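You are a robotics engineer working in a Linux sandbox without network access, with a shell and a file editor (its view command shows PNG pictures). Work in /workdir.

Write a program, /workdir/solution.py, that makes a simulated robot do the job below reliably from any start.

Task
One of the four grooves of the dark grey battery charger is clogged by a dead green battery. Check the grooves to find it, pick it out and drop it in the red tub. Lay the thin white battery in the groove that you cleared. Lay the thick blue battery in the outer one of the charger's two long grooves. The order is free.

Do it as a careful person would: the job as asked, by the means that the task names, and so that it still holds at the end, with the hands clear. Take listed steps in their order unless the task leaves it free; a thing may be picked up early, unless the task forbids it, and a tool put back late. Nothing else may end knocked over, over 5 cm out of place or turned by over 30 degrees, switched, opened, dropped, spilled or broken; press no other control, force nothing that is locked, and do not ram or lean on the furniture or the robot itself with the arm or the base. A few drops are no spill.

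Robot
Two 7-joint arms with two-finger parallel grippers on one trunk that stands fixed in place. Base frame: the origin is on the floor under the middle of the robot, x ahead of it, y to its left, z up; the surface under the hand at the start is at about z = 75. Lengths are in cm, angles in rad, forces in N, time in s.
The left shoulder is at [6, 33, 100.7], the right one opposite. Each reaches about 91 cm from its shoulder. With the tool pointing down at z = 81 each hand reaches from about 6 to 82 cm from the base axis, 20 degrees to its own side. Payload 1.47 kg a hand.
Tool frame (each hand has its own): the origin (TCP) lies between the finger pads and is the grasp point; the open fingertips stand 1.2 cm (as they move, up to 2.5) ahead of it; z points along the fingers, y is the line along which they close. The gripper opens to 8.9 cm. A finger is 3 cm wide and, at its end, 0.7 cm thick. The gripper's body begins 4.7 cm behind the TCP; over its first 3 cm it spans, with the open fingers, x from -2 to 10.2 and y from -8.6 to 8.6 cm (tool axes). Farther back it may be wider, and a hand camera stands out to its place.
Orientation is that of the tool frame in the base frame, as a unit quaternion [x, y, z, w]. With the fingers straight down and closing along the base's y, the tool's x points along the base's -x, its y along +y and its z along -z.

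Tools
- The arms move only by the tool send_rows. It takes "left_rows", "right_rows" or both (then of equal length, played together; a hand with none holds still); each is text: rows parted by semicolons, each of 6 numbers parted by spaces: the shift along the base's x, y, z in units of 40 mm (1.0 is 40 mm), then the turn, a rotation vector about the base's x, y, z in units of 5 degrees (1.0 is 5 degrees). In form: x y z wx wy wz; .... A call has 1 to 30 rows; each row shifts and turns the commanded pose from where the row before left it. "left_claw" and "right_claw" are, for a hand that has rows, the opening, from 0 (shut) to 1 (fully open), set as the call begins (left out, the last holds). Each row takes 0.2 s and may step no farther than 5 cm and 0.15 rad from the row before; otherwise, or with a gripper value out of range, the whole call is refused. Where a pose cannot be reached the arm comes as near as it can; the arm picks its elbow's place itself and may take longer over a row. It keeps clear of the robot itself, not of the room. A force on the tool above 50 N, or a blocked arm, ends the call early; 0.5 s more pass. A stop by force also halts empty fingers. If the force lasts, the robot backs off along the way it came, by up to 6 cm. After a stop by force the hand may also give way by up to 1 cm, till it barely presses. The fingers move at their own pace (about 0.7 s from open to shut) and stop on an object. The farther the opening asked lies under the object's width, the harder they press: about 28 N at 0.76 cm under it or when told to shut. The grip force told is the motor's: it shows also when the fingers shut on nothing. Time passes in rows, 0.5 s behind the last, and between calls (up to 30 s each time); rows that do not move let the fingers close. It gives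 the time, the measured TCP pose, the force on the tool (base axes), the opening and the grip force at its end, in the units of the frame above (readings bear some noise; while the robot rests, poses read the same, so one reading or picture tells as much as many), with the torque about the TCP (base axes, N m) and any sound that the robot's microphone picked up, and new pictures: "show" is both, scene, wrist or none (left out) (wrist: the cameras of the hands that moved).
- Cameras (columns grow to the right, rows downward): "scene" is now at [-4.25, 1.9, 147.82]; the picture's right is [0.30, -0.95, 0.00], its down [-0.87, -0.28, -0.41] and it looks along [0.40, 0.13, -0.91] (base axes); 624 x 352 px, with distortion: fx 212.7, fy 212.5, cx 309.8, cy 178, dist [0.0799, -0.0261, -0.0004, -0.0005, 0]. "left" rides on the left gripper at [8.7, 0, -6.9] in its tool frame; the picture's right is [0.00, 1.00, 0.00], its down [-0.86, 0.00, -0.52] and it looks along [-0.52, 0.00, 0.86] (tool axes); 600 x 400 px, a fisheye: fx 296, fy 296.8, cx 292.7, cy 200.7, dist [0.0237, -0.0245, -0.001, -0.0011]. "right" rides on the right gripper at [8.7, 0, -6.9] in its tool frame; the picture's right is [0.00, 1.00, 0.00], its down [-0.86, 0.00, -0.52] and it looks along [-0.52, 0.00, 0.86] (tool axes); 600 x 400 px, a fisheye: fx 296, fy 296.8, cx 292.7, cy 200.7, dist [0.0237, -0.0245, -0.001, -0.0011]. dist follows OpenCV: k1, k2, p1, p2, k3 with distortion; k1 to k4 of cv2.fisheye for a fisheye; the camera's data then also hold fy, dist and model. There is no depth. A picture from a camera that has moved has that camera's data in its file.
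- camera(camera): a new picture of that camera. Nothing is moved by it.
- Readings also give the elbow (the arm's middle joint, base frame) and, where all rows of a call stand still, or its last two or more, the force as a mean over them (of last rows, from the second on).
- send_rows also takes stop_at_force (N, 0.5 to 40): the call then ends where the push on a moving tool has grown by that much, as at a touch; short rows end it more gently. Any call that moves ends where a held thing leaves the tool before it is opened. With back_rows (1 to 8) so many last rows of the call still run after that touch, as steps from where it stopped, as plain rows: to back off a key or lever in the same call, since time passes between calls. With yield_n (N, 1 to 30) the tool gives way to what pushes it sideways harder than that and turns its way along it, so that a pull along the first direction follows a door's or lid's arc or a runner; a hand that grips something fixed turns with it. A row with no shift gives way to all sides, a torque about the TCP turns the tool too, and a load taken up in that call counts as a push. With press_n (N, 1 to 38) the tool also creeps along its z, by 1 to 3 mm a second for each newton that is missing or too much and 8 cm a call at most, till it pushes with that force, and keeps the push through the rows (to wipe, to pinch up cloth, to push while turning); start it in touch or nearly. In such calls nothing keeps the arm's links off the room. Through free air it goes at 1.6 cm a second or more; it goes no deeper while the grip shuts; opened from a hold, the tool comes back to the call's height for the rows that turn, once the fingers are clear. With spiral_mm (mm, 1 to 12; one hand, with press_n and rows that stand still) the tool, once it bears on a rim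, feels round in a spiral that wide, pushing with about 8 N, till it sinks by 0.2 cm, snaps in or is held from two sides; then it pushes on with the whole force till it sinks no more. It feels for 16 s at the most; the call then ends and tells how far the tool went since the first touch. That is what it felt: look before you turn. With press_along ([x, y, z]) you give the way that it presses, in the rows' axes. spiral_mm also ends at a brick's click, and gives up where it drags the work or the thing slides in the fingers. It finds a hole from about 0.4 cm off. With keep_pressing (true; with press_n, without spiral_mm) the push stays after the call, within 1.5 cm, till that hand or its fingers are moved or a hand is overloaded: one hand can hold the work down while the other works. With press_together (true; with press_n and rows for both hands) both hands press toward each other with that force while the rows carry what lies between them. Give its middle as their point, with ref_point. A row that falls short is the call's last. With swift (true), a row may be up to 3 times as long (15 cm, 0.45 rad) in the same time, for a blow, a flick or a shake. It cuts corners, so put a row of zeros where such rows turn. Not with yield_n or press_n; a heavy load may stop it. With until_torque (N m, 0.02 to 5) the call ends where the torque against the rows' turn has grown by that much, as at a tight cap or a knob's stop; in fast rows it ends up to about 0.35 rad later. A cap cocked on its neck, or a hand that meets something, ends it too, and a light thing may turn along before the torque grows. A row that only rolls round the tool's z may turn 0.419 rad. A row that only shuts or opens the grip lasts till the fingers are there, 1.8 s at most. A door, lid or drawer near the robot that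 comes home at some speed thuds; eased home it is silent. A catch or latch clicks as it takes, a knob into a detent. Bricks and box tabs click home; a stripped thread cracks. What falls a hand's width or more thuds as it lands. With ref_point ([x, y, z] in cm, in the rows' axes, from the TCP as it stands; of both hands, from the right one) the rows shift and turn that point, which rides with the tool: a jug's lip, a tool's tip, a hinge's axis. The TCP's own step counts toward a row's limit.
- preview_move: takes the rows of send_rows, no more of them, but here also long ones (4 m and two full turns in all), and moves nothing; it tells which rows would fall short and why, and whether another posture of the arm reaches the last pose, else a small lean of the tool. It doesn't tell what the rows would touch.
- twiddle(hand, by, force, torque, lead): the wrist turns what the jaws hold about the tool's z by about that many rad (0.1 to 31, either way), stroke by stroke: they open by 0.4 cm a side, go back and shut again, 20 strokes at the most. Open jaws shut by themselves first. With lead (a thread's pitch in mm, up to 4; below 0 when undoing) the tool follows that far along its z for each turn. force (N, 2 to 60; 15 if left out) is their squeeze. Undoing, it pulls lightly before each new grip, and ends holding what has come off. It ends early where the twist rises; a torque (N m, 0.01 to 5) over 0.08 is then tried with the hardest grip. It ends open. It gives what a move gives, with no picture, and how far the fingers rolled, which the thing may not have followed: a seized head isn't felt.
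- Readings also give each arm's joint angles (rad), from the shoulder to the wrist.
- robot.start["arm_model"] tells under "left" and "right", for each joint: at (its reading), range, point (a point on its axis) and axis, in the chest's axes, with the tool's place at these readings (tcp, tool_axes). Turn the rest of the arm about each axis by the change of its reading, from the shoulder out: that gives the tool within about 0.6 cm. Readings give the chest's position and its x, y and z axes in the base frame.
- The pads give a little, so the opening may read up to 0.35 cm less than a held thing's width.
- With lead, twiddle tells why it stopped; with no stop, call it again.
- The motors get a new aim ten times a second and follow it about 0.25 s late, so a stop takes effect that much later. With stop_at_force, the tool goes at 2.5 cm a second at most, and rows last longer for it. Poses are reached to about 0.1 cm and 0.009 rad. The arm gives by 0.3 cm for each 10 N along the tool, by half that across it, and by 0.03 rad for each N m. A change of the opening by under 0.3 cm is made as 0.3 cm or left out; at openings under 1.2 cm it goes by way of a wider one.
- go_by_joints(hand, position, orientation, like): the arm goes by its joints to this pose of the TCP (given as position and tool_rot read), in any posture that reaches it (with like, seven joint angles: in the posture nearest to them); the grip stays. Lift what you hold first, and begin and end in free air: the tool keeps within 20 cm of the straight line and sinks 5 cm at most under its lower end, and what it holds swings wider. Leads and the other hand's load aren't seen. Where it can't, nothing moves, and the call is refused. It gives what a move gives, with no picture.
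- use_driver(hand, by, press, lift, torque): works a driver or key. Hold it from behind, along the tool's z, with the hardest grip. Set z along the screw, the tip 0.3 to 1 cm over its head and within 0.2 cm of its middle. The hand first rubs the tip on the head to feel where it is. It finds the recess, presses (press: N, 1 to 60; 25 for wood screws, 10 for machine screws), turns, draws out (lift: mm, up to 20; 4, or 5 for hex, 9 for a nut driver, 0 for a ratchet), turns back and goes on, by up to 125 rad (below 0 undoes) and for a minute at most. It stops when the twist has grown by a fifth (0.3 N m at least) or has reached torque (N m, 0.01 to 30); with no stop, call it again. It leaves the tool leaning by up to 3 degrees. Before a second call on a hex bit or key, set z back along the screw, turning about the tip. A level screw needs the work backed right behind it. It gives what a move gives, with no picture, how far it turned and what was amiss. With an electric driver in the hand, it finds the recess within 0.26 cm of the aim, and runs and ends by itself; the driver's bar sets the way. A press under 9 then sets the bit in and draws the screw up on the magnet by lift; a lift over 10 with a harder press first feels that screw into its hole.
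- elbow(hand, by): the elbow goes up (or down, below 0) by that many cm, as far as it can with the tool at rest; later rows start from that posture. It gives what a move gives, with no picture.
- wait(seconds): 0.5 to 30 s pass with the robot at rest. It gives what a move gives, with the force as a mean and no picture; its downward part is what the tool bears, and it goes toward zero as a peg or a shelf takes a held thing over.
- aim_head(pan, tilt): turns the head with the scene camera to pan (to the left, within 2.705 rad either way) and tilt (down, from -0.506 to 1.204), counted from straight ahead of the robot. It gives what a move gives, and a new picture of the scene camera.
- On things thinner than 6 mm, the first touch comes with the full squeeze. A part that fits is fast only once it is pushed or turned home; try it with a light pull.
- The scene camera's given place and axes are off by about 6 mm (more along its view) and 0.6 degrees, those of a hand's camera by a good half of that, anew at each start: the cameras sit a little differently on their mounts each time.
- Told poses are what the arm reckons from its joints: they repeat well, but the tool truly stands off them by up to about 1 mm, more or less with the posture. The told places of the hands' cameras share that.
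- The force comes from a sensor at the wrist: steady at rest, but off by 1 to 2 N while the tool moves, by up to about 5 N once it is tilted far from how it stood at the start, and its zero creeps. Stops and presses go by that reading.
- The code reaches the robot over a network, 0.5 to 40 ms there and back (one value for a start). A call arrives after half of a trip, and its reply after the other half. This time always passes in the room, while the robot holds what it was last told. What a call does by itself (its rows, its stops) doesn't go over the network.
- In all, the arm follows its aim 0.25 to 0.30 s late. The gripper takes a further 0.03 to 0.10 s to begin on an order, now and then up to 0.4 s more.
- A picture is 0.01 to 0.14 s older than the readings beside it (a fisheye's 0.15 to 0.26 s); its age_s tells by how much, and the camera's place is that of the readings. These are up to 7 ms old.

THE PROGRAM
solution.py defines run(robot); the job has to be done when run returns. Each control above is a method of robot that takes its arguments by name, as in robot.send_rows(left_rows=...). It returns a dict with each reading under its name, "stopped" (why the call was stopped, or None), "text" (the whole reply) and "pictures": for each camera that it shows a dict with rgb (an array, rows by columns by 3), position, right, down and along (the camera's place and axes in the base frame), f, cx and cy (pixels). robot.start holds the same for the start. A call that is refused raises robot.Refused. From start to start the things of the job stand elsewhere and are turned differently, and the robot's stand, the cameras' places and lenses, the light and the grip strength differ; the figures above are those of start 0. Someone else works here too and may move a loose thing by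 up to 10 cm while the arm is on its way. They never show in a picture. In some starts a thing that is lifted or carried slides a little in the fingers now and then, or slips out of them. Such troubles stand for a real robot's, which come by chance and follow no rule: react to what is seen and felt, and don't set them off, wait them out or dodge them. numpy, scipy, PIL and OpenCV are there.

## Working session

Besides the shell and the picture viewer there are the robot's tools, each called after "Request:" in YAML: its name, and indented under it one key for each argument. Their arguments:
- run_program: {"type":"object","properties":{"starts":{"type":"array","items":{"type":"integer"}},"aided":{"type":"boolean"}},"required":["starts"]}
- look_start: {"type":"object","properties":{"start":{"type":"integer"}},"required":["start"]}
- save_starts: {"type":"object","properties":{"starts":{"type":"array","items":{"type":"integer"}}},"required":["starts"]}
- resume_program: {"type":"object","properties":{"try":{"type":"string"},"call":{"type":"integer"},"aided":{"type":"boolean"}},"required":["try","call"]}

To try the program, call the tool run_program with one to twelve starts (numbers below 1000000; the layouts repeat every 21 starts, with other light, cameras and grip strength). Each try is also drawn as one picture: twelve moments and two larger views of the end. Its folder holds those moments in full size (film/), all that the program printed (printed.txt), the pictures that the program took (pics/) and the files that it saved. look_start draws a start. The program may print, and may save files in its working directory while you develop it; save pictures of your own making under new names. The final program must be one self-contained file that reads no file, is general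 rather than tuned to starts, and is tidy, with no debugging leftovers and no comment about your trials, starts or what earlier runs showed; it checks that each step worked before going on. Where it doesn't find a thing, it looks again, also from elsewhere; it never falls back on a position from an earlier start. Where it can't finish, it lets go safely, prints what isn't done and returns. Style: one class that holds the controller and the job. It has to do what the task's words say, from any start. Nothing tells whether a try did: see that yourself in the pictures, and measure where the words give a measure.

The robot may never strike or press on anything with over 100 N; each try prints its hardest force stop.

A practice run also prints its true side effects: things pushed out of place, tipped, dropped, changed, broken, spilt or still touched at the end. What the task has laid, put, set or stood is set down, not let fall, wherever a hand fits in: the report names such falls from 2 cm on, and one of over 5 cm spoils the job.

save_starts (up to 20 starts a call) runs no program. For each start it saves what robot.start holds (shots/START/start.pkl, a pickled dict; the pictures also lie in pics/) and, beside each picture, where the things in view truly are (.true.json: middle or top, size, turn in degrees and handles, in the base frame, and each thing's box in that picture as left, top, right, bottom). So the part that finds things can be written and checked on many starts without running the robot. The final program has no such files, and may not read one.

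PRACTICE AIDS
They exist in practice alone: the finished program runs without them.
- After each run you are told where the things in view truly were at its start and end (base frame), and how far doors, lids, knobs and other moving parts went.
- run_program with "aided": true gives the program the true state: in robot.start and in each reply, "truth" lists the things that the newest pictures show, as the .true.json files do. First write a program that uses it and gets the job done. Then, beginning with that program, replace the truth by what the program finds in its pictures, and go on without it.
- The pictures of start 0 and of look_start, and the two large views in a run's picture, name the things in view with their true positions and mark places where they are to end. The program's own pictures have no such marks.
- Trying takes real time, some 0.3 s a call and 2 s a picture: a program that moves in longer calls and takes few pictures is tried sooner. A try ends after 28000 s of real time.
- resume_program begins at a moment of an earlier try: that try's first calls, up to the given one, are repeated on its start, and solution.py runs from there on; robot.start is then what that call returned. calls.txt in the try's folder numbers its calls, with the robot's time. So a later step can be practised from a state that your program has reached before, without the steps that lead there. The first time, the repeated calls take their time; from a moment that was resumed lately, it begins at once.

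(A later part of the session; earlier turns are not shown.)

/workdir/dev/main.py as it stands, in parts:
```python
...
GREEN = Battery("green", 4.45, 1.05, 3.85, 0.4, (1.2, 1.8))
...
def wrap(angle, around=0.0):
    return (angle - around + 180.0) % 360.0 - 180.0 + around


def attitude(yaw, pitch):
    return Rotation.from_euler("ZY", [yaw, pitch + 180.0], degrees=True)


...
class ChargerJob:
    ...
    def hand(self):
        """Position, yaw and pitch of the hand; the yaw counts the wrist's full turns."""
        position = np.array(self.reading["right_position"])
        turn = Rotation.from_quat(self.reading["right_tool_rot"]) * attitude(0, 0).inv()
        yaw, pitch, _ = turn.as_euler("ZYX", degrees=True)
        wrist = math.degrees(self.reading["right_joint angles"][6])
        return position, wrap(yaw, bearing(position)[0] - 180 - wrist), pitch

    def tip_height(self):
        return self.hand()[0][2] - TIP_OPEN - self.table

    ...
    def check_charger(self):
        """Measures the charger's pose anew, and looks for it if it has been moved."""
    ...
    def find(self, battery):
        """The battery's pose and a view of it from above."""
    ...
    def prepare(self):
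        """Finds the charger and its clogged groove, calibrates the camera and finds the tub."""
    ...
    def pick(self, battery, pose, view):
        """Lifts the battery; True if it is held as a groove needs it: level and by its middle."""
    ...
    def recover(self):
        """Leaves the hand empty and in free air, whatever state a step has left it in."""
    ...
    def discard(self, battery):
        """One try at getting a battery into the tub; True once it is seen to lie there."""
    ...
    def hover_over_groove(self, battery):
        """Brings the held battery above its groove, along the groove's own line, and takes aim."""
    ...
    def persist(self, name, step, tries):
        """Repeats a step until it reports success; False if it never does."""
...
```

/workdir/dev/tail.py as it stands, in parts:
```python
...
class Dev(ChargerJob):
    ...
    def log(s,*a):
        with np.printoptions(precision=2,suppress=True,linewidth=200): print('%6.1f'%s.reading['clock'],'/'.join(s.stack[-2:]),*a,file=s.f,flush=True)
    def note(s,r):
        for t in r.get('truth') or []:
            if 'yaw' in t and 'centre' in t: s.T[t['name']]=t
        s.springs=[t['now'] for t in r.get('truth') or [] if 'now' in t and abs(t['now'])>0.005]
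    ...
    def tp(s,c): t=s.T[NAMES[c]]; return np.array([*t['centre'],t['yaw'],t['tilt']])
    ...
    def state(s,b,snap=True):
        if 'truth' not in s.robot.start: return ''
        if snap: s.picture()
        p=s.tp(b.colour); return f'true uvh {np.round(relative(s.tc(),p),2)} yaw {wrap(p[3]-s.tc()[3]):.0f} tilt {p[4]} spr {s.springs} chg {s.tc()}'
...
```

Request:
run_program:
  starts: [1008,1009,1010,1011,1012,1013,1014,1015,1016,1017,1018]

```text
start 1008: the program ran to its end; ended at 373 s after 174 calls; force stops 0; side effects: none; picture: runs/027_start1008/film.png
truly, at the start (base frame, cm): alkaline AAA battery middle [60.0, -12.0, 78.1], turned 2.0 degrees; tub for used batteries top [26.8, 35.6, 75.2], turned 158.0 degrees; rechargeable AAA battery middle [39.5, -19.1, 75.5], turned 112.0 degrees; charger's right small bay top [59.9, -11.7, 76.8], turned -93.0 degrees; lithium battery middle [32.0, 2.1, 75.8], turned -119.0 degrees; charger's left big bay top [59.5, -0.2, 76.8], turned -93.0 degrees; battery spring middle [54.9, 10.6, 77.7], slid to -0.0 (shut 0.0, open 0.3); battery spring middle [56.1, -4.1, 77.7], slid to -0.0 (shut 0.0, open 0.3); battery charger middle [57.0, -5.8, 76.7], turned -93.0 degrees; tub for used batteries middle [26.8, 35.6, 78.5], turned 158.0 degrees; battery tester middle [56.0, 8.8, 76.7], turned -86.0 degrees; battery spring middle [56.3, -0.1, 77.7], slid to -0.0 (shut 0.0, open 0.3); tray for rechargeables middle [60.0, -25.0, 75.7], turned -94.0 degrees; tray for lithium batteries middle [70.5, -24.0, 75.9], turned -87.0 degrees; eraser middle [71.0, 9.5, 75.6], turned -65.0 degrees
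truly, at the end (base frame, cm): alkaline AAA battery middle [27.0, 36.2, 75.7], turned -107.0 degrees; tub for used batteries top [26.8, 35.6, 75.2], turned 158.0 degrees; rechargeable AAA battery middle [60.1, -11.6, 77.3], turned -3.0 degrees; charger's right small bay top [60.0, -11.7, 76.8], turned -93.0 degrees; lithium battery middle [59.6, -0.1, 77.6], turned -3.0 degrees; charger's left big bay top [59.5, -0.2, 76.8], turned -93.0 degrees; battery spring middle [57.7, -11.5, 77.4], slid to 0.19 (shut 0.0, open 0.3); battery spring middle [58.0, -8.1, 77.4], slid to -0.0 (shut 0.0, open 0.3); tray for rechargeables middle [60.0, -25.0, 75.7], turned -94.0 degrees; battery spring middle [56.2, -4.1, 77.7], slid to -0.0 (shut 0.0, open 0.3); battery charger middle [57.1, -5.8, 76.7], turned -93.0 degrees; battery spring middle [56.2, -0.1, 77.7], slid to 0.19 (shut 0.0, open 0.3); tray for lithium batteries middle [70.5, -24.0, 75.9], turned -87.0 degrees; battery spring middle [57.2, 6.8, 77.4], slid to -0.0 (shut 0.0, open 0.3); battery spring middle [54.9, 10.6, 77.7], slid to -0.0 (shut 0.0, open 0.3); battery tester middle [56.0, 8.8, 76.7], turned -86.0 degrees
truly, parts that move: battery spring slides from 0 (shut) to 3 (open) mm: -0 at the start, -0 to 2 on the way, -0 at the end; battery cover slides from 0 (shut) to 54 (open) mm: 0 at the start, 0 to 0 on the way, 0 at the end
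White battery: it slipped out of the fingers.

start 1009: the program ran to its end; ended at 286 s after 140 calls; force stops 0; side effects: none; picture: runs/027_start1009/film.png
truly, at the start (base frame, cm): alkaline AAA battery middle [60.0, -17.0, 78.1], turned 2.0 degrees; tub for used batteries top [34.6, 11.3, 75.2], turned 176.0 degrees; rechargeable AAA battery middle [39.9, -17.4, 75.5], turned 85.0 degrees; charger's right small bay top [59.9, -16.7, 76.8], turned -93.0 degrees; lithium battery middle [41.5, -6.5, 75.8], turned -26.0 degrees; charger's left big bay top [59.5, -5.2, 76.8], turned -93.0 degrees; tub for used batteries middle [34.6, 11.3, 78.5], turned 176.0 degrees; battery spring middle [54.9, 5.6, 77.7], slid to -0.0 (shut 0.0, open 0.3); battery tester middle [56.0, 3.8, 76.7], turned -86.0 degrees; battery spring middle [56.1, -9.1, 77.7], slid to -0.0 (shut 0.0, open 0.3); battery charger middle [57.0, -10.8, 76.7], turned -93.0 degrees; tray for rechargeables middle [60.0, -30.0, 75.7], turned -94.0 degrees; eraser middle [71.0, 4.5, 75.6], turned -65.0 degrees
truly, at the end (base frame, cm): alkaline AAA battery middle [34.5, 11.2, 75.7], turned -123.0 degrees; tub for used batteries top [34.6, 11.3, 75.2], turned 176.0 degrees; rechargeable AAA battery middle [60.1, -16.6, 77.3], turned -3.0 degrees; charger's right small bay top [60.0, -16.7, 76.8], turned -93.0 degrees; lithium battery middle [59.6, -5.1, 77.6], turned -3.0 degrees; charger's left big bay top [59.5, -5.2, 76.8], turned -93.0 degrees; battery spring middle [58.0, -13.1, 77.4], slid to -0.0 (shut 0.0, open 0.3); battery spring middle [56.2, -9.1, 77.7], slid to -0.0 (shut 0.0, open 0.3); battery charger middle [57.0, -10.8, 76.7], turned -93.0 degrees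; battery spring middle [56.2, -5.1, 77.7], slid to 0.19 (shut 0.0, open 0.3); tray for rechargeables middle [60.0, -30.0, 75.7], turned -94.0 degrees; battery spring middle [57.2, 1.8, 77.4], slid to -0.0 (shut 0.0, open 0.3); battery spring middle [54.9, 5.6, 77.7], slid to -0.0 (shut 0.0, open 0.3); battery tester middle [56.0, 3.8, 76.7], turned -86.0 degrees; tray for lithium batteries middle [70.5, -29.0, 75.9], turned -87.0 degrees; tub for used batteries middle [34.6, 11.3, 78.5], turned 176.0 degrees
truly, parts that move: battery spring slides from 0 (shut) to 3 (open) mm: -0 at the start, -0 to 2.1 on the way, -0 at the end

start 1010: the program ran to its end; ended at 274 s after 140 calls; force stops 0; side effects: none; picture: runs/027_start1010/film.png
truly, at the start (base frame, cm): alkaline AAA battery middle [60.0, -12.0, 78.1], turned 2.0 degrees; tub for used batteries top [38.9, 14.8, 75.2], turned 122.0 degrees; rechargeable AAA battery middle [32.1, -11.8, 75.5], turned 20.0 degrees; charger's right small bay top [59.9, -11.7, 76.8], turned -93.0 degrees; lithium battery middle [40.1, -2.7, 75.8], turned -141.0 degrees; charger's left big bay top [59.5, -0.2, 76.8], turned -93.0 degrees; tub for used batteries middle [38.9, 14.8, 78.5], turned 122.0 degrees; battery tester middle [56.0, 8.8, 76.7], turned -86.0 degrees; battery charger middle [57.0, -5.8, 76.7], turned -93.0 degrees
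truly, at the end (base frame, cm): alkaline AAA battery middle [39.0, 14.7, 75.7], turned -125.0 degrees; tub for used batteries top [38.9, 14.8, 75.2], turned 123.0 degrees; rechargeable AAA battery middle [60.1, -11.6, 77.3], turned -3.0 degrees; charger's right small bay top [60.0, -11.7, 76.8], turned -93.0 degrees; lithium battery middle [59.6, -0.2, 77.6], turned -3.0 degrees; charger's left big bay top [59.5, -0.2, 76.8], turned -93.0 degrees; battery spring middle [58.0, -8.1, 77.4], slid to -0.0 (shut 0.0, open 0.3); battery spring middle [56.1, -4.1, 77.7], slid to -0.0 (shut 0.0, open 0.3); tray for rechargeables middle [60.0, -25.0, 75.7], turned -94.0 degrees; battery charger middle [57.0, -5.8, 76.7], turned -93.0 degrees; battery spring middle [56.2, -0.1, 77.7], slid to 0.19 (shut 0.0, open 0.3); tray for lithium batteries middle [70.5, -24.0, 75.9], turned -87.0 degrees; battery spring middle [57.2, 6.8, 77.4], slid to -0.0 (shut 0.0, open 0.3); battery spring middle [54.9, 10.6, 77.7], slid to -0.0 (shut 0.0, open 0.3); battery tester middle [56.0, 8.8, 76.7], turned -86.0 degrees; plus key middle [32.7, 84.9, 76.9], slid to -0.0 (shut 0.0, open 0.1)
truly, parts that move: plus key slides from 0 (shut) to 1 (open) mm: -0 at the start, -0 to -0 on the way, -0 at the end; minus key slides from 0 (shut) to 1 (open) mm: -0 at the start, -0 to -0 on the way, -0 at the end; battery spring slides from 0 (shut) to 3 (open) mm: -0 at the start, -0 to 2 on the way, -0 at the end

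start 1011: the program ran to its end; ended at 285 s after 140 calls; force stops 0; side effects: none; picture: runs/027_start1011/film.png
truly, at the start (base frame, cm): alkaline AAA battery middle [60.0, -12.0, 78.1], turned 2.0 degrees; tub for used batteries top [35.7, 27.6, 75.2], turned -18.0 degrees; rechargeable AAA battery middle [33.4, -15.6, 75.5], turned 58.0 degrees; charger's right small bay top [59.9, -11.7, 76.8], turned -93.0 degrees; lithium battery middle [37.7, 3.8, 75.8], turned -87.0 degrees; charger's left big bay top [59.5, -0.2, 76.8], turned -93.0 degrees; battery spring middle [56.1, -4.1, 77.7], slid to -0.0 (shut 0.0, open 0.3); battery charger middle [57.0, -5.8, 76.7], turned -93.0 degrees; tray for rechargeables middle [60.0, -25.0, 75.7], turned -94.0 degrees; tub for used batteries middle [35.7, 27.6, 78.5], turned -18.0 degrees; battery spring middle [54.9, 10.6, 77.7], slid to -0.0 (shut 0.0, open 0.3); battery tester middle [56.0, 8.8, 76.7], turned -86.0 degrees; tray for lithium batteries middle [70.5, -24.0, 75.9], turned -87.0 degrees
truly, at the end (base frame, cm): alkaline AAA battery middle [35.9, 27.6, 75.7], turned -118.0 degrees; tub for used batteries top [35.7, 27.6, 75.2], turned -18.0 degrees; rechargeable AAA battery middle [60.1, -11.6, 77.3], turned -3.0 degrees; charger's right small bay top [60.0, -11.7, 76.8], turned -93.0 degrees; lithium battery middle [59.6, -0.1, 77.6], turned -3.0 degrees; charger's left big bay top [59.5, -0.2, 76.8], turned -93.0 degrees; battery spring middle [57.7, -11.5, 77.4], slid to 0.18 (shut 0.0, open 0.3); battery spring middle [58.0, -8.1, 77.4], slid to -0.0 (shut 0.0, open 0.3); tray for rechargeables middle [60.0, -25.0, 75.7], turned -94.0 degrees; battery spring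 middle [56.2, -4.1, 77.7], slid to -0.0 (shut 0.0, open 0.3); battery charger middle [57.0, -5.8, 76.7], turned -93.0 degrees; battery spring middle [56.2, -0.1, 77.7], slid to 0.19 (shut 0.0, open 0.3); tray for lithium batteries middle [70.5, -24.0, 75.9], turned -87.0 degrees; battery spring middle [57.2, 6.8, 77.4], slid to -0.0 (shut 0.0, open 0.3); battery spring middle [54.9, 10.6, 77.7], slid to -0.0 (shut 0.0, open 0.3); battery tester middle [56.0, 8.8, 76.7], turned -86.0 degrees
truly, parts that move: battery spring slides from 0 (shut) to 3 (open) mm: -0 at the start, -0 to 1.9 on the way, -0 at the end; plus key slides from 0 (shut) to 1 (open) mm: -0 at the start, -0 to -0 on the way, -0 at the end; minus key slides from 0 (shut) to 1 (open) mm: -0 at the start, -0 to -0 on the way, -0 at the end

start 1012: the program ran to its end; ended at 295 s after 137 calls; force stops 0; side effects: none; picture: runs/027_start1012/film.png
truly, at the start (base frame, cm): alkaline AAA battery middle [60.0, -22.0, 78.1], turned 2.0 degrees; tub for used batteries top [27.7, -7.8, 75.2], turned 39.0 degrees; rechargeable AAA battery middle [49.7, -30.6, 75.5], turned 74.0 degrees; charger's right small bay top [59.9, -21.7, 76.8], turned -93.0 degrees; lithium battery middle [46.4, -10.6, 75.8], turned -98.0 degrees; charger's left big bay top [59.5, -10.2, 76.8], turned -93.0 degrees; battery tester middle [56.0, -1.2, 76.7], turned -86.0 degrees; battery spring middle [56.3, -10.1, 77.7], slid to -0.0 (shut 0.0, open 0.3); battery spring middle [56.1, -14.1, 77.7], slid to -0.0 (shut 0.0, open 0.3); battery charger middle [57.0, -15.8, 76.7], turned -93.0 degrees; tub for used batteries middle [27.7, -7.8, 78.5], turned 39.0 degrees; eraser middle [71.0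, -0.5, 75.6], turned -65.0 degrees; tray for rechargeables middle [60.0, -35.0, 75.7], turned -94.0 degrees; battery charger cord middle [76.4, -13.9, 75.8]
truly, at the end (base frame, cm): alkaline AAA battery middle [27.4, -7.8, 75.7], turned -129.0 degrees; tub for used batteries top [27.7, -7.8, 75.2], turned 39.0 degrees; rechargeable AAA battery middle [60.0, -21.6, 77.3], turned -3.0 degrees; charger's right small bay top [60.0, -21.7, 76.8], turned -93.0 degrees; lithium battery middle [59.6, -10.1, 77.6], turned -3.0 degrees; charger's left big bay top [59.5, -10.2, 76.8], turned -93.0 degrees; battery spring middle [56.1, -14.1, 77.7], slid to -0.0 (shut 0.0, open 0.3); battery spring middle [56.1, -10.1, 77.7], slid to 0.19 (shut 0.0, open 0.3); battery charger middle [57.0, -15.8, 76.7], turned -93.0 degrees; tub for used batteries middle [27.7, -7.8, 78.5], turned 39.0 degrees; battery spring middle [57.2, -3.2, 77.4], slid to -0.0 (shut 0.0, open 0.3); battery spring middle [54.9, 0.6, 77.7], slid to -0.0 (shut 0.0, open 0.3); battery tester middle [56.0, -1.2, 76.7], turned -86.0 degrees; tray for rechargeables middle [60.0, -35.0, 75.7], turned -94.0 degrees; tray for lithium batteries middle [70.5, -34.0, 75.9], turned -87.0 degrees; gold remote middle [33.5, 78.3, 75.9], turned -28.0 degrees
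truly, parts that move: battery spring slides from 0 (shut) to 3 (open) mm: -0 at the start, -0 to 2.1 on the way, -0 at the end

start 1013: the program ran to its end; ended at 299 s after 143 calls; force stops 0; side effects: none; picture: runs/027_start1013/film.png
truly, at the start (base frame, cm): alkaline AAA battery middle [65.0, -22.0, 78.1], turned 2.0 degrees; tub for used batteries top [30.6, 2.7, 75.2], turned -133.0 degrees; rechargeable AAA battery middle [43.1, -24.8, 75.5], turned 25.0 degrees; charger's right small bay top [64.9, -21.7, 76.8], turned -93.0 degrees; lithium battery middle [41.5, -14.1, 75.8], turned -165.0 degrees; charger's left big bay top [64.5, -10.2, 76.8], turned -93.0 degrees; tub for used batteries middle [30.6, 2.7, 78.5], turned -133.0 degrees; battery tester middle [61.0, -1.2, 76.7], turned -86.0 degrees; tray for rechargeables middle [65.0, -35.0, 75.7], turned -94.0 degrees; battery charger middle [62.0, -15.8, 76.7], turned -93.0 degrees
truly, at the end (base frame, cm): alkaline AAA battery middle [30.0, 2.7, 75.7], turned -126.0 degrees; tub for used batteries top [30.6, 2.7, 75.2], turned -133.0 degrees; rechargeable AAA battery middle [65.1, -21.6, 77.3], turned -2.0 degrees; charger's right small bay top [65.0, -21.7, 76.8], turned -92.0 degrees; lithium battery middle [64.6, -10.1, 77.6], turned -2.0 degrees; charger's left big bay top [64.5, -10.2, 76.8], turned -92.0 degrees; battery spring middle [61.1, -14.1, 77.7], slid to -0.0 (shut 0.0, open 0.3); battery spring middle [63.0, -18.1, 77.4], slid to -0.0 (shut 0.0, open 0.3); battery spring middle [61.1, -10.1, 77.7], slid to 0.19 (shut 0.0, open 0.3); battery charger middle [62.0, -15.8, 76.7], turned -92.0 degrees; battery spring middle [62.2, -3.2, 77.4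], slid to -0.0 (shut 0.0, open 0.3); battery spring middle [59.9, 0.6, 77.7], slid to -0.0 (shut 0.0, open 0.3); battery tester middle [61.0, -1.2, 76.7], turned -86.0 degrees; tub for used batteries middle [30.6, 2.7, 78.5], turned -133.0 degrees; tray for rechargeables middle [65.0, -35.0, 75.7], turned -94.0 degrees; plus key middle [37.7, 74.9, 76.9], slid to -0.0 (shut 0.0, open 0.1)
truly, parts that move: plus key slides from 0 (shut) to 1 (open) mm: -0 at the start, -0 to -0 on the way, -0 at the end; power key slides from 0 (shut) to 1 (open) mm: -0 at the start, -0 to -0 on the way, -0 at the end; battery spring slides from 0 (shut) to 3 (open) mm: -0 at the start, -0 to 1.9 on the way, -0 at the end; battery cover slides from 0 (shut) to 54 (open) mm: 0 at the start, 0 to 0 on the way, 0 at the end

start 1014: the program ran to its end; ended at 351 s after 172 calls; force stops 0; side effects: none; picture: runs/027_start1014/film.png
truly, at the start (base frame, cm): alkaline AAA battery middle [60.0, -12.0, 78.1], turned 2.0 degrees; tub for used batteries top [27.8, 32.4, 75.2], turned -163.0 degrees; rechargeable AAA battery middle [31.7, -12.9, 75.5], turned 157.0 degrees; charger's right small bay top [59.9, -11.7, 76.8], turned -93.0 degrees; lithium battery middle [40.9, -3.0, 75.8], turned -24.0 degrees; charger's left big bay top [59.5, -0.2, 76.8], turned -93.0 degrees; battery charger middle [57.0, -5.8, 76.7], turned -93.0 degrees; tray for rechargeables middle [60.0, -25.0, 75.7], turned -94.0 degrees; tub for used batteries middle [27.8, 32.4, 78.5], turned -163.0 degrees; battery tester middle [56.0, 8.8, 76.7], turned -86.0 degrees; tray for lithium batteries middle [70.5, -24.0, 75.9], turned -87.0 degrees
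truly, at the end (base frame, cm): alkaline AAA battery middle [26.9, 32.3, 75.7], turned -105.0 degrees; tub for used batteries top [27.8, 32.4, 75.2], turned -163.0 degrees; rechargeable AAA battery middle [60.1, -11.6, 77.3], turned -3.0 degrees; charger's right small bay top [60.0, -11.7, 76.8], turned -93.0 degrees; lithium battery middle [59.6, -0.2, 77.6], turned -3.0 degrees; charger's left big bay top [59.5, -0.3, 76.8], turned -93.0 degrees; battery spring middle [57.6, -11.6, 77.4], slid to 0.19 (shut 0.0, open 0.3); battery spring middle [58.0, -8.1, 77.4], slid to -0.0 (shut 0.0, open 0.3); battery spring middle [56.2, -4.1, 77.7], slid to -0.0 (shut 0.0, open 0.3); tray for rechargeables middle [60.0, -25.0, 75.7], turned -94.0 degrees; battery charger middle [57.1, -5.8, 76.7], turned -93.0 degrees; battery spring middle [56.2, -0.1, 77.7], slid to 0.19 (shut 0.0, open 0.3); tray for lithium batteries middle [70.5, -24.0, 75.9], turned -87.0 degrees; battery spring middle [57.2, 6.8, 77.4], slid to -0.0 (shut 0.0, open 0.3); battery spring middle [54.9, 10.6, 77.7], slid to -0.0 (shut 0.0, open 0.3); battery tester middle [56.0, 8.8, 76.7], turned -86.0 degrees
truly, parts that move: plus key slides from 0 (shut) to 1 (open) mm: -0 at the start, -0 to -0 on the way, -0 at the end; minus key slides from 0 (shut) to 1 (open) mm: -0 at the start, -0 to -0 on the way, -0 at the end; battery spring slides from 0 (shut) to 3 (open) mm: -0 at the start, -0 to 2 on the way, -0 at the end; battery cover slides from 0 (shut) to 54 (open) mm: 0 at the start, 0 to 0 on the way, 0 at the end
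White battery: it slipped out of the fingers.

start 1015: the program ran to its end; ended at 389 s after 186 calls; force stops 0; side effects: none; picture: runs/027_start1015/film.png
truly, at the start (base frame, cm): alkaline AAA battery middle [60.0, -12.0, 78.1], turned 2.0 degrees; tub for used batteries top [33.2, 26.1, 75.2], turned 159.0 degrees; rechargeable AAA battery middle [28.3, -11.5, 75.5], turned -43.0 degrees; charger's right small bay top [59.9, -11.7, 76.8], turned -93.0 degrees; lithium battery middle [35.9, 11.2, 75.8], turned -142.0 degrees; charger's left big bay top [59.5, -0.2, 76.8], turned -93.0 degrees; tub for used batteries middle [33.2, 26.1, 78.5], turned 159.0 degrees; battery spring middle [54.9, 10.6, 77.7], slid to -0.0 (shut 0.0, open 0.3); battery tester middle [56.0, 8.8, 76.7], turned -86.0 degrees; battery charger middle [57.0, -5.8, 76.7], turned -93.0 degrees; tray for rechargeables middle [60.0, -25.0, 75.7], turned -94.0 degrees; tray for lithium batteries middle [70.5, -24.0, 75.9], turned -87.0 degrees; eraser middle [71.0, 9.5, 75.6], turned -65.0 degrees
truly, at the end (base frame, cm): alkaline AAA battery middle [33.1, 26.0, 75.7], turned -115.0 degrees; tub for used batteries top [33.2, 26.1, 75.2], turned 159.0 degrees; rechargeable AAA battery middle [60.1, -11.6, 77.3], turned -3.0 degrees; charger's right small bay top [60.0, -11.7, 76.8], turned -93.0 degrees; lithium battery middle [59.6, -0.2, 77.6], turned -3.0 degrees; charger's left big bay top [59.5, -0.3, 76.8], turned -93.0 degrees; battery spring middle [57.6, -11.6, 77.4], slid to 0.18 (shut 0.0, open 0.3); battery spring middle [58.0, -8.1, 77.4], slid to -0.0 (shut 0.0, open 0.3); battery spring middle [56.2, -4.1, 77.7], slid to -0.0 (shut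 0.0, open 0.3); tray for rechargeables middle [60.0, -25.0, 75.7], turned -94.0 degrees; battery charger middle [57.0, -5.8, 76.7], turned -93.0 degrees; battery spring middle [56.2, -0.1, 77.7], slid to 0.19 (shut 0.0, open 0.3); tray for lithium batteries middle [70.5, -24.0, 75.9], turned -87.0 degrees; battery spring middle [57.2, 6.8, 77.4], slid to -0.0 (shut 0.0, open 0.3); battery spring middle [54.9, 10.6, 77.7], slid to -0.0 (shut 0.0, open 0.3); battery tester middle [56.0, 8.8, 76.7], turned -86.0 degrees
truly, parts that move: battery spring slides from 0 (shut) to 3 (open) mm: -0 at the start, -0 to 2 on the way, -0 at the end; plus key slides from 0 (shut) to 1 (open) mm: -0 at the start, -0 to -0 on the way, -0 at the end
White battery: it slipped out of the fingers.

start 1016: the program ran to its end; ended at 266 s after 134 calls; force stops 0; side effects: none; picture: runs/027_start1016/film.png
truly, at the start (base frame, cm): alkaline AAA battery middle [60.0, -17.0, 78.1], turned 2.0 degrees; tub for used batteries top [38.7, 7.3, 75.2], turned 82.0 degrees; rechargeable AAA battery middle [33.1, -15.3, 75.5], turned -103.0 degrees; charger's right small bay top [59.9, -16.7, 76.8], turned -93.0 degrees; lithium battery middle [28.9, -9.0, 75.8], turned -90.0 degrees; charger's left big bay top [59.5, -5.2, 76.8], turned -93.0 degrees; tub for used batteries middle [38.7, 7.3, 78.5], turned 82.0 degrees; battery charger middle [57.0, -10.8, 76.7], turned -93.0 degrees
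truly, at the end (base frame, cm): alkaline AAA battery middle [38.9, 7.4, 75.7], turned -129.0 degrees; tub for used batteries top [38.7, 7.3, 75.2], turned 82.0 degrees; rechargeable AAA battery middle [60.1, -16.6, 77.3], turned -2.0 degrees; charger's right small bay top [60.0, -16.7, 76.8], turned -93.0 degrees; lithium battery middle [59.5, -5.2, 77.6], turned -3.0 degrees; charger's left big bay top [59.4, -5.2, 76.8], turned -93.0 degrees; battery spring middle [57.9, -13.1, 77.4], slid to -0.0 (shut 0.0, open 0.3); battery spring middle [56.1, -9.1, 77.7], slid to -0.0 (shut 0.0, open 0.3); battery charger middle [57.0, -10.8, 76.7], turned -93.0 degrees; battery spring middle [56.1, -5.1, 77.7], slid to 0.19 (shut 0.0, open 0.3); tray for rechargeables middle [60.0, -30.0, 75.7], turned -94.0 degrees; battery spring middle [57.2, 1.8, 77.4], slid to -0.0 (shut 0.0, open 0.3); battery spring middle [54.9, 5.6, 77.7], slid to -0.0 (shut 0.0, open 0.3); tub for used batteries middle [38.7, 7.3, 78.5], turned 82.0 degrees; battery tester middle [56.0, 3.8, 76.7], turned -86.0 degrees; tray for lithium batteries middle [70.5, -29.0, 75.9], turned -87.0 degrees
truly, parts that move: battery spring slides from 0 (shut) to 3 (open) mm: -0 at the start, -0 to 2 on the way, -0 at the end

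start 1017: the program ran to its end; ended at 289 s after 145 calls; force stops 0; side effects: none; picture: runs/027_start1017/film.png
truly, at the start (base frame, cm): alkaline AAA battery middle [60.0, -22.0, 78.1], turned 2.0 degrees; tub for used batteries top [45.6, 24.7, 75.2], turned -42.0 degrees; rechargeable AAA battery middle [29.7, -25.7, 75.5], turned -111.0 degrees; charger's right small bay top [59.9, -21.7, 76.8], turned -93.0 degrees; lithium battery middle [34.2, -6.9, 75.8], turned -76.0 degrees; charger's left big bay top [59.5, -10.2, 76.8], turned -93.0 degrees; tub for used batteries middle [45.6, 24.7, 78.5], turned -42.0 degrees; battery tester middle [56.0, -1.2, 76.7], turned -86.0 degrees; battery charger middle [57.0, -15.8, 76.7], turned -93.0 degrees; tray for rechargeables middle [60.0, -35.0, 75.7], turned -94.0 degrees
truly, at the end (base frame, cm): alkaline AAA battery middle [46.1, 24.4, 75.7], turned -128.0 degrees; tub for used batteries top [45.6, 24.7, 75.2], turned -42.0 degrees; rechargeable AAA battery middle [60.1, -21.6, 77.3], turned -3.0 degrees; charger's right small bay top [60.0, -21.7, 76.8], turned -93.0 degrees; lithium battery middle [59.6, -10.2, 77.6], turned -3.0 degrees; charger's left big bay top [59.5, -10.3, 76.8], turned -93.0 degrees; battery spring middle [56.1, -14.1, 77.7], slid to -0.0 (shut 0.0, open 0.3); battery spring middle [56.2, -10.1, 77.7], slid to 0.19 (shut 0.0, open 0.3); battery charger middle [57.0, -15.8, 76.7], turned -93.0 degrees; battery spring middle [57.2, -3.2, 77.4], slid to -0.0 (shut 0.0, open 0.3); battery spring middle [54.9, 0.6, 77.7], slid to -0.0 (shut 0.0, open 0.3); battery tester middle [56.0, -1.2, 76.7], turned -86.0 degrees; tray for rechargeables middle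 [60.0, -35.0, 75.7], turned -94.0 degrees; plus key middle [32.7, 74.9, 76.9], slid to -0.0 (shut 0.0, open 0.1); light key middle [33.9, 76.6, 76.9], slid to -0.0 (shut 0.0, open 0.1); turbo key middle [34.4, 77.4, 76.9], slid to -0.0 (shut 0.0, open 0.1)
truly, parts that move: plus key slides from 0 (shut) to 1 (open) mm: -0 at the start, -0 to -0 on the way, -0 at the end; light key slides from 0 (shut) to 1 (open) mm: -0 at the start, -0 to -0 on the way, -0 at the end; turbo key slides from 0 (shut) to 1 (open) mm: -0 at the start, -0 to -0 on the way, -0 at the end; battery cover slides from 0 (shut) to 54 (open) mm: 0 at the start, 0 to 0 on the way, 0 at the end; power key slides from 0 (shut) to 1 (open) mm: -0 at the start, -0 to -0 on the way, -0 at the end; battery spring slides from 0 (shut) to 3 (open) mm: -0 at the start, -0 to 2.1 on the way, -0 at the end; minus key slides from 0 (shut) to 1 (open) mm: -0 at the start, -0 to -0 on the way, -0 at the end; timer key slides from 0 (shut) to 1 (open) mm: -0 at the start, -0 to -0 on the way, -0 at the end

start 1018: the program ran to its end; ended at 287 s after 139 calls; force stops 0; side effects: none; picture: runs/027_start1018/film.png
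truly, at the start (base frame, cm): alkaline AAA battery middle [65.0, -17.0, 78.1], turned 2.0 degrees; tub for used batteries top [32.6, 11.1, 75.2], turned 8.0 degrees; rechargeable AAA battery middle [52.5, -16.7, 75.5], turned -104.0 degrees; charger's right small bay top [64.9, -16.7, 76.8], turned -93.0 degrees; lithium battery middle [40.3, -7.0, 75.8], turned 72.0 degrees; charger's left big bay top [64.5, -5.2, 76.8], turned -93.0 degrees; tub for used batteries middle [32.6, 11.1, 78.5], turned 8.0 degrees; battery tester middle [61.0, 3.8, 76.7], turned -86.0 degrees
truly, at the end (base frame, cm): alkaline AAA battery middle [32.7, 11.1, 75.7], turned -121.0 degrees; tub for used batteries top [32.6, 11.1, 75.2], turned 8.0 degrees; rechargeable AAA battery middle [65.1, -16.6, 77.3], turned -3.0 degrees; charger's right small bay top [65.0, -16.7, 76.8], turned -93.0 degrees; lithium battery middle [64.6, -5.2, 77.6], turned -3.0 degrees; charger's left big bay top [64.5, -5.3, 76.8], turned -93.0 degrees; battery spring middle [61.2, -9.1, 77.7], slid to -0.0 (shut 0.0, open 0.3); battery spring middle [63.0, -13.1, 77.4], slid to -0.0 (shut 0.0, open 0.3); battery charger middle [62.1, -10.8, 76.7], turned -93.0 degrees; battery spring middle [61.2, -5.1, 77.7], slid to 0.19 (shut 0.0, open 0.3); tray for rechargeables middle [65.0, -30.0, 75.7], turned -94.0 degrees; battery spring middle [62.2, 1.8, 77.4], slid to -0.0 (shut 0.0, open 0.3); battery spring middle [59.9, 5.6, 77.7], slid to -0.0 (shut 0.0, open 0.3); battery tester middle [61.0, 3.8, 76.7], turned -86.0 degrees; minus key middle [36.1, 80.8, 76.9], slid to -0.0 (shut 0.0, open 0.1); plus key middle [37.7, 79.9, 76.9], slid to -0.0 (shut 0.0, open 0.1)
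truly, parts that move: minus key slides from 0 (shut) to 1 (open) mm: -0 at the start, -0 to -0 on the way, -0 at the end; plus key slides from 0 (shut) to 1 (open) mm: -0 at the start, -0 to -0 on the way, -0 at the end; mode key slides from 0 (shut) to 1 (open) mm: -0 at the start, -0 to -0 on the way, -0 at the end; battery spring slides from 0 (shut) to 3 (open) mm: -0 at the start, -0 to 1.9 on the way, -0 at the end
```

```bash
cd /workdir && cat > dev/exp9.py <<'EOF'

WHITE = WHITE._replace(bite=0.48)
def run(robot):
    d=Dev(robot); d.prepare(); d.persist('g',lambda: d.discard(GREEN),5)
    d.check_charger(); pose,view=d.find(WHITE); d.pick(WHITE,pose,view)
    print('hold',d.hold.round(2),d.reading['right_grip_width'],d.reading['right_gripper_force'],'t',d.reading['clock'])
    try:
        d.hover_over_groove(WHITE); print('carried, no slip',d.state(WHITE)); print('t',d.reading['clock'])
    except RuntimeError as e: print(e,'t',d.reading['clock'],d.hand(),d.reading['text'][:160])
    d.recover()
EOF
cat dev/main.py dev/tail.py dev/exp9.py > solution.py; for s in 1008 1014 1015; do echo $s; cat runs/027_start$s/printed.txt; grep -n go_by runs/027_start$s/calls.txt; done
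```

```text
1008
White battery: it slipped out of the fingers.
2:2 6.8 s go_by_joints
65:65 143.4 s go_by_joints
88:88 197.4 s go_by_joints
174:174 373.2 s go_by_joints
1014
White battery: it slipped out of the fingers.
2:2 6.8 s go_by_joints
64:64 136.5 s go_by_joints
84:84 180.7 s go_by_joints
172:172 351.4 s go_by_joints
1015
White battery: it slipped out of the fingers.
2:2 6.8 s go_by_joints
67:67 133.5 s go_by_joints
94:94 205.9 s go_by_joints
186:186 388.7 s go_by_joints
```

Request:
run_program:
  starts: [1008,1014,1015]
  aided: true

```text
start 1008: the program ran to its end; ended at 157 s after 71 calls; force stops 0; side effects: none; picture: runs/028_start1008/film.png
truly, at the start (base frame, cm): alkaline AAA battery middle [60.0, -12.0, 78.1], turned 2.0 degrees; tub for used batteries top [26.8, 35.6, 75.2], turned 158.0 degrees; rechargeable AAA battery middle [39.5, -19.1, 75.5], turned 112.0 degrees; charger's right small bay top [59.9, -11.7, 76.8], turned -93.0 degrees; lithium battery middle [32.0, 2.1, 75.8], turned -119.0 degrees; charger's left big bay top [59.5, -0.2, 76.8], turned -93.0 degrees; battery spring middle [54.9, 10.6, 77.7], slid to -0.0 (shut 0.0, open 0.3); battery spring middle [56.1, -4.1, 77.7], slid to -0.0 (shut 0.0, open 0.3); battery charger middle [57.0, -5.8, 76.7], turned -93.0 degrees; tub for used batteries middle [26.8, 35.6, 78.5], turned 158.0 degrees; battery tester middle [56.0, 8.8, 76.7], turned -86.0 degrees; battery spring middle [56.3, -0.1, 77.7], slid to -0.0 (shut 0.0, open 0.3); tray for rechargeables middle [60.0, -25.0, 75.7], turned -94.0 degrees; tray for lithium batteries middle [70.5, -24.0, 75.9], turned -87.0 degrees; eraser middle [71.0, 9.5, 75.6], turned -65.0 degrees
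truly, at the end (base frame, cm): alkaline AAA battery middle [26.8, 36.0, 75.7], turned -107.0 degrees; tub for used batteries top [26.8, 35.6, 75.2], turned 158.0 degrees; rechargeable AAA battery middle [42.9, -11.0, 75.5], turned -3.0 degrees; charger's right small bay top [59.9, -11.7, 76.8], turned -93.0 degrees; lithium battery middle [32.0, 2.1, 75.8], turned -119.0 degrees; charger's left big bay top [59.5, -0.2, 76.8], turned -93.0 degrees; battery spring middle [57.8, -11.5, 77.4], slid to -0.0 (shut 0.0, open 0.3); battery spring middle [58.0, -8.1, 77.4], slid to -0.0 (shut 0.0, open 0.3); tray for rechargeables middle [60.0, -25.0, 75.7], turned -94.0 degrees; battery spring middle [56.1, -4.1, 77.7], slid to -0.0 (shut 0.0, open 0.3); battery charger middle [57.0, -5.8, 76.7], turned -93.0 degrees; battery spring middle [56.3, -0.1, 77.7], slid to -0.0 (shut 0.0, open 0.3); tray for lithium batteries middle [70.5, -24.0, 75.9], turned -87.0 degrees; battery spring middle [57.2, 6.8, 77.4], slid to -0.0 (shut 0.0, open 0.3); battery spring middle [54.9, 10.6, 77.7], slid to -0.0 (shut 0.0, open 0.3); battery tester middle [56.0, 8.8, 76.7], turned -86.0 degrees
truly, parts that move: battery spring slides from 0 (shut) to 3 (open) mm: -0 at the start, -0 to -0 on the way, -0 at the end; battery cover slides from 0 (shut) to 54 (open) mm: 0 at the start, 0 to 0 on the way, 0 at the end
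hold [0.07 0.   2.13] 1.04 27.7 t 126.5
carried, no slip true uvh [ 3.6  -5.72  6.3 ] yaw 0 tilt 3.0 spr [] chg [57.  -5.8 75.  -3. ]
t 137.1

start 1014: the program ran to its end; ended at 147 s after 70 calls; force stops 0; side effects: none; picture: runs/028_start1014/film.png
truly, at the start (base frame, cm): alkaline AAA battery middle [60.0, -12.0, 78.1], turned 2.0 degrees; tub for used batteries top [27.8, 32.4, 75.2], turned -163.0 degrees; rechargeable AAA battery middle [31.7, -12.9, 75.5], turned 157.0 degrees; charger's right small bay top [59.9, -11.7, 76.8], turned -93.0 degrees; lithium battery middle [40.9, -3.0, 75.8], turned -24.0 degrees; charger's left big bay top [59.5, -0.2, 76.8], turned -93.0 degrees; battery charger middle [57.0, -5.8, 76.7], turned -93.0 degrees; tray for rechargeables middle [60.0, -25.0, 75.7], turned -94.0 degrees; tub for used batteries middle [27.8, 32.4, 78.5], turned -163.0 degrees; battery tester middle [56.0, 8.8, 76.7], turned -86.0 degrees; tray for lithium batteries middle [70.5, -24.0, 75.9], turned -87.0 degrees
truly, at the end (base frame, cm): alkaline AAA battery middle [27.7, 32.3, 75.7], turned -108.0 degrees; tub for used batteries top [27.8, 32.4, 75.2], turned -163.0 degrees; rechargeable AAA battery middle [42.3, -12.2, 75.5], turned -5.0 degrees; charger's right small bay top [59.9, -11.7, 76.8], turned -93.0 degrees; lithium battery middle [40.9, -3.0, 75.8], turned -24.0 degrees; charger's left big bay top [59.5, -0.2, 76.8], turned -93.0 degrees; battery spring middle [57.8, -11.6, 77.4], slid to -0.0 (shut 0.0, open 0.3); battery spring middle [57.9, -8.1, 77.4], slid to -0.0 (shut 0.0, open 0.3); battery spring middle [56.1, -4.1, 77.7], slid to -0.0 (shut 0.0, open 0.3); tray for rechargeables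 middle [60.0, -25.0, 75.7], turned -94.0 degrees; battery charger middle [57.0, -5.8, 76.7], turned -93.0 degrees; battery spring middle [56.3, -0.1, 77.7], slid to -0.0 (shut 0.0, open 0.3); tray for lithium batteries middle [70.5, -24.0, 75.9], turned -87.0 degrees; battery spring middle [57.2, 6.8, 77.4], slid to -0.0 (shut 0.0, open 0.3); battery spring middle [54.9, 10.6, 77.7], slid to -0.0 (shut 0.0, open 0.3); battery tester middle [56.0, 8.8, 76.7], turned -86.0 degrees
truly, parts that move: plus key slides from 0 (shut) to 1 (open) mm: -0 at the start, -0 to -0 on the way, -0 at the end; minus key slides from 0 (shut) to 1 (open) mm: -0 at the start, -0 to -0 on the way, -0 at the end; battery spring slides from 0 (shut) to 3 (open) mm: -0 at the start, -0 to -0 on the way, -0 at the end; battery cover slides from 0 (shut) to 54 (open) mm: 0 at the start, 0 to 0 on the way, 0 at the end
hold [0.   0.   2.17] 1.03 27.8 t 123.6
carried, no slip true uvh [ 3.1  -5.65  6.2 ] yaw 0 tilt 1.0 spr [] chg [57.  -5.8 75.  -3. ]
t 132.2
While making room: it slipped out of the fingers.

start 1015: the program ran to its end; ended at 146 s after 71 calls; force stops 0; side effects: none; picture: runs/028_start1015/film.png
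truly, at the start (base frame, cm): alkaline AAA battery middle [60.0, -12.0, 78.1], turned 2.0 degrees; tub for used batteries top [33.2, 26.1, 75.2], turned 159.0 degrees; rechargeable AAA battery middle [28.3, -11.5, 75.5], turned -43.0 degrees; charger's right small bay top [59.9, -11.7, 76.8], turned -93.0 degrees; lithium battery middle [35.9, 11.2, 75.8], turned -142.0 degrees; charger's left big bay top [59.5, -0.2, 76.8], turned -93.0 degrees; tub for used batteries middle [33.2, 26.1, 78.5], turned 159.0 degrees; battery spring middle [54.9, 10.6, 77.7], slid to -0.0 (shut 0.0, open 0.3); battery tester middle [56.0, 8.8, 76.7], turned -86.0 degrees; battery charger middle [57.0, -5.8, 76.7], turned -93.0 degrees; tray for rechargeables middle [60.0, -25.0, 75.7], turned -94.0 degrees; tray for lithium batteries middle [70.5, -24.0, 75.9], turned -87.0 degrees; eraser middle [71.0, 9.5, 75.6], turned -65.0 degrees
truly, at the end (base frame, cm): alkaline AAA battery middle [33.1, 25.9, 75.7], turned -115.0 degrees; tub for used batteries top [33.2, 26.1, 75.2], turned 159.0 degrees; rechargeable AAA battery middle [42.6, -11.1, 75.5], turned -3.0 degrees; charger's right small bay top [59.9, -11.7, 76.8], turned -93.0 degrees; lithium battery middle [35.9, 11.2, 75.8], turned -142.0 degrees; charger's left big bay top [59.5, -0.2, 76.8], turned -93.0 degrees; battery spring middle [57.8, -11.6, 77.4], slid to -0.0 (shut 0.0, open 0.3); battery spring middle [58.0, -8.1, 77.4], slid to -0.0 (shut 0.0, open 0.3); battery spring middle [56.1, -4.1, 77.7], slid to -0.0 (shut 0.0, open 0.3); tray for rechargeables middle [60.0, -25.0, 75.7], turned -94.0 degrees; battery charger middle [57.0, -5.8, 76.7], turned -93.0 degrees; battery spring middle [56.3, -0.1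, 77.7], slid to -0.0 (shut 0.0, open 0.3); tray for lithium batteries middle [70.5, -24.0, 75.9], turned -87.0 degrees; battery spring middle [57.2, 6.8, 77.4], slid to -0.0 (shut 0.0, open 0.3); battery spring middle [54.9, 10.6, 77.7], slid to -0.0 (shut 0.0, open 0.3); battery tester middle [56.0, 8.8, 76.7], turned -86.0 degrees
truly, parts that move: battery spring slides from 0 (shut) to 3 (open) mm: -0 at the start, -0 to -0 on the way, -0 at the end; plus key slides from 0 (shut) to 1 (open) mm: -0 at the start, -0 to -0 on the way, -0 at the end
hold [-0.02 -0.    1.97] 1.0 27.5 t 121.2
carried, no slip true uvh [ 3.29 -5.54  6.3 ] yaw 0 tilt 1.0 spr [] chg [57.  -5.8 75.  -3. ]
t 126.5
```

```bash
cd /workdir && cat > dev/exp10.py <<'EOF'

WHITE = WHITE._replace(bite=0.40)
class Watch(Dev):
    prev=None
    def send(s,rows,**o):
        b=s.held
        if b and not o and len(rows)>6:
            for k in range(0,len(rows),4): s.send(list(rows[k:k+4])+[np.zeros(6)]*2)
            return False
        try: return super().send(rows,**o)
        finally:
            s.note(s.reading)
            if b and 'press_n' not in o and s.stack[-1]!='touch_down':
                p,y,pi=s.hand(); t=s.tp(b.colour); e=np.array([*attitude(y,pi).inv().apply(t[:3]-p),wrap(t[3]-y),t[4]])
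                if s.prev is None or s.prev[0]!=b or (abs(e-s.prev[1])>[.07,.07,.07,1.5,1.5]).any():
                    s.log('INHAND',b.colour,e,s.reading['right_grip_width'],s.reading['right_gripper_force'],'tips %.1f'%s.tip_height()); s.prev=(b,e)
def run(robot):
    d=Watch(robot); d.run()
EOF
cat dev/main.py dev/tail.py dev/exp10.py > solution.py
```

```text
(no output)
```

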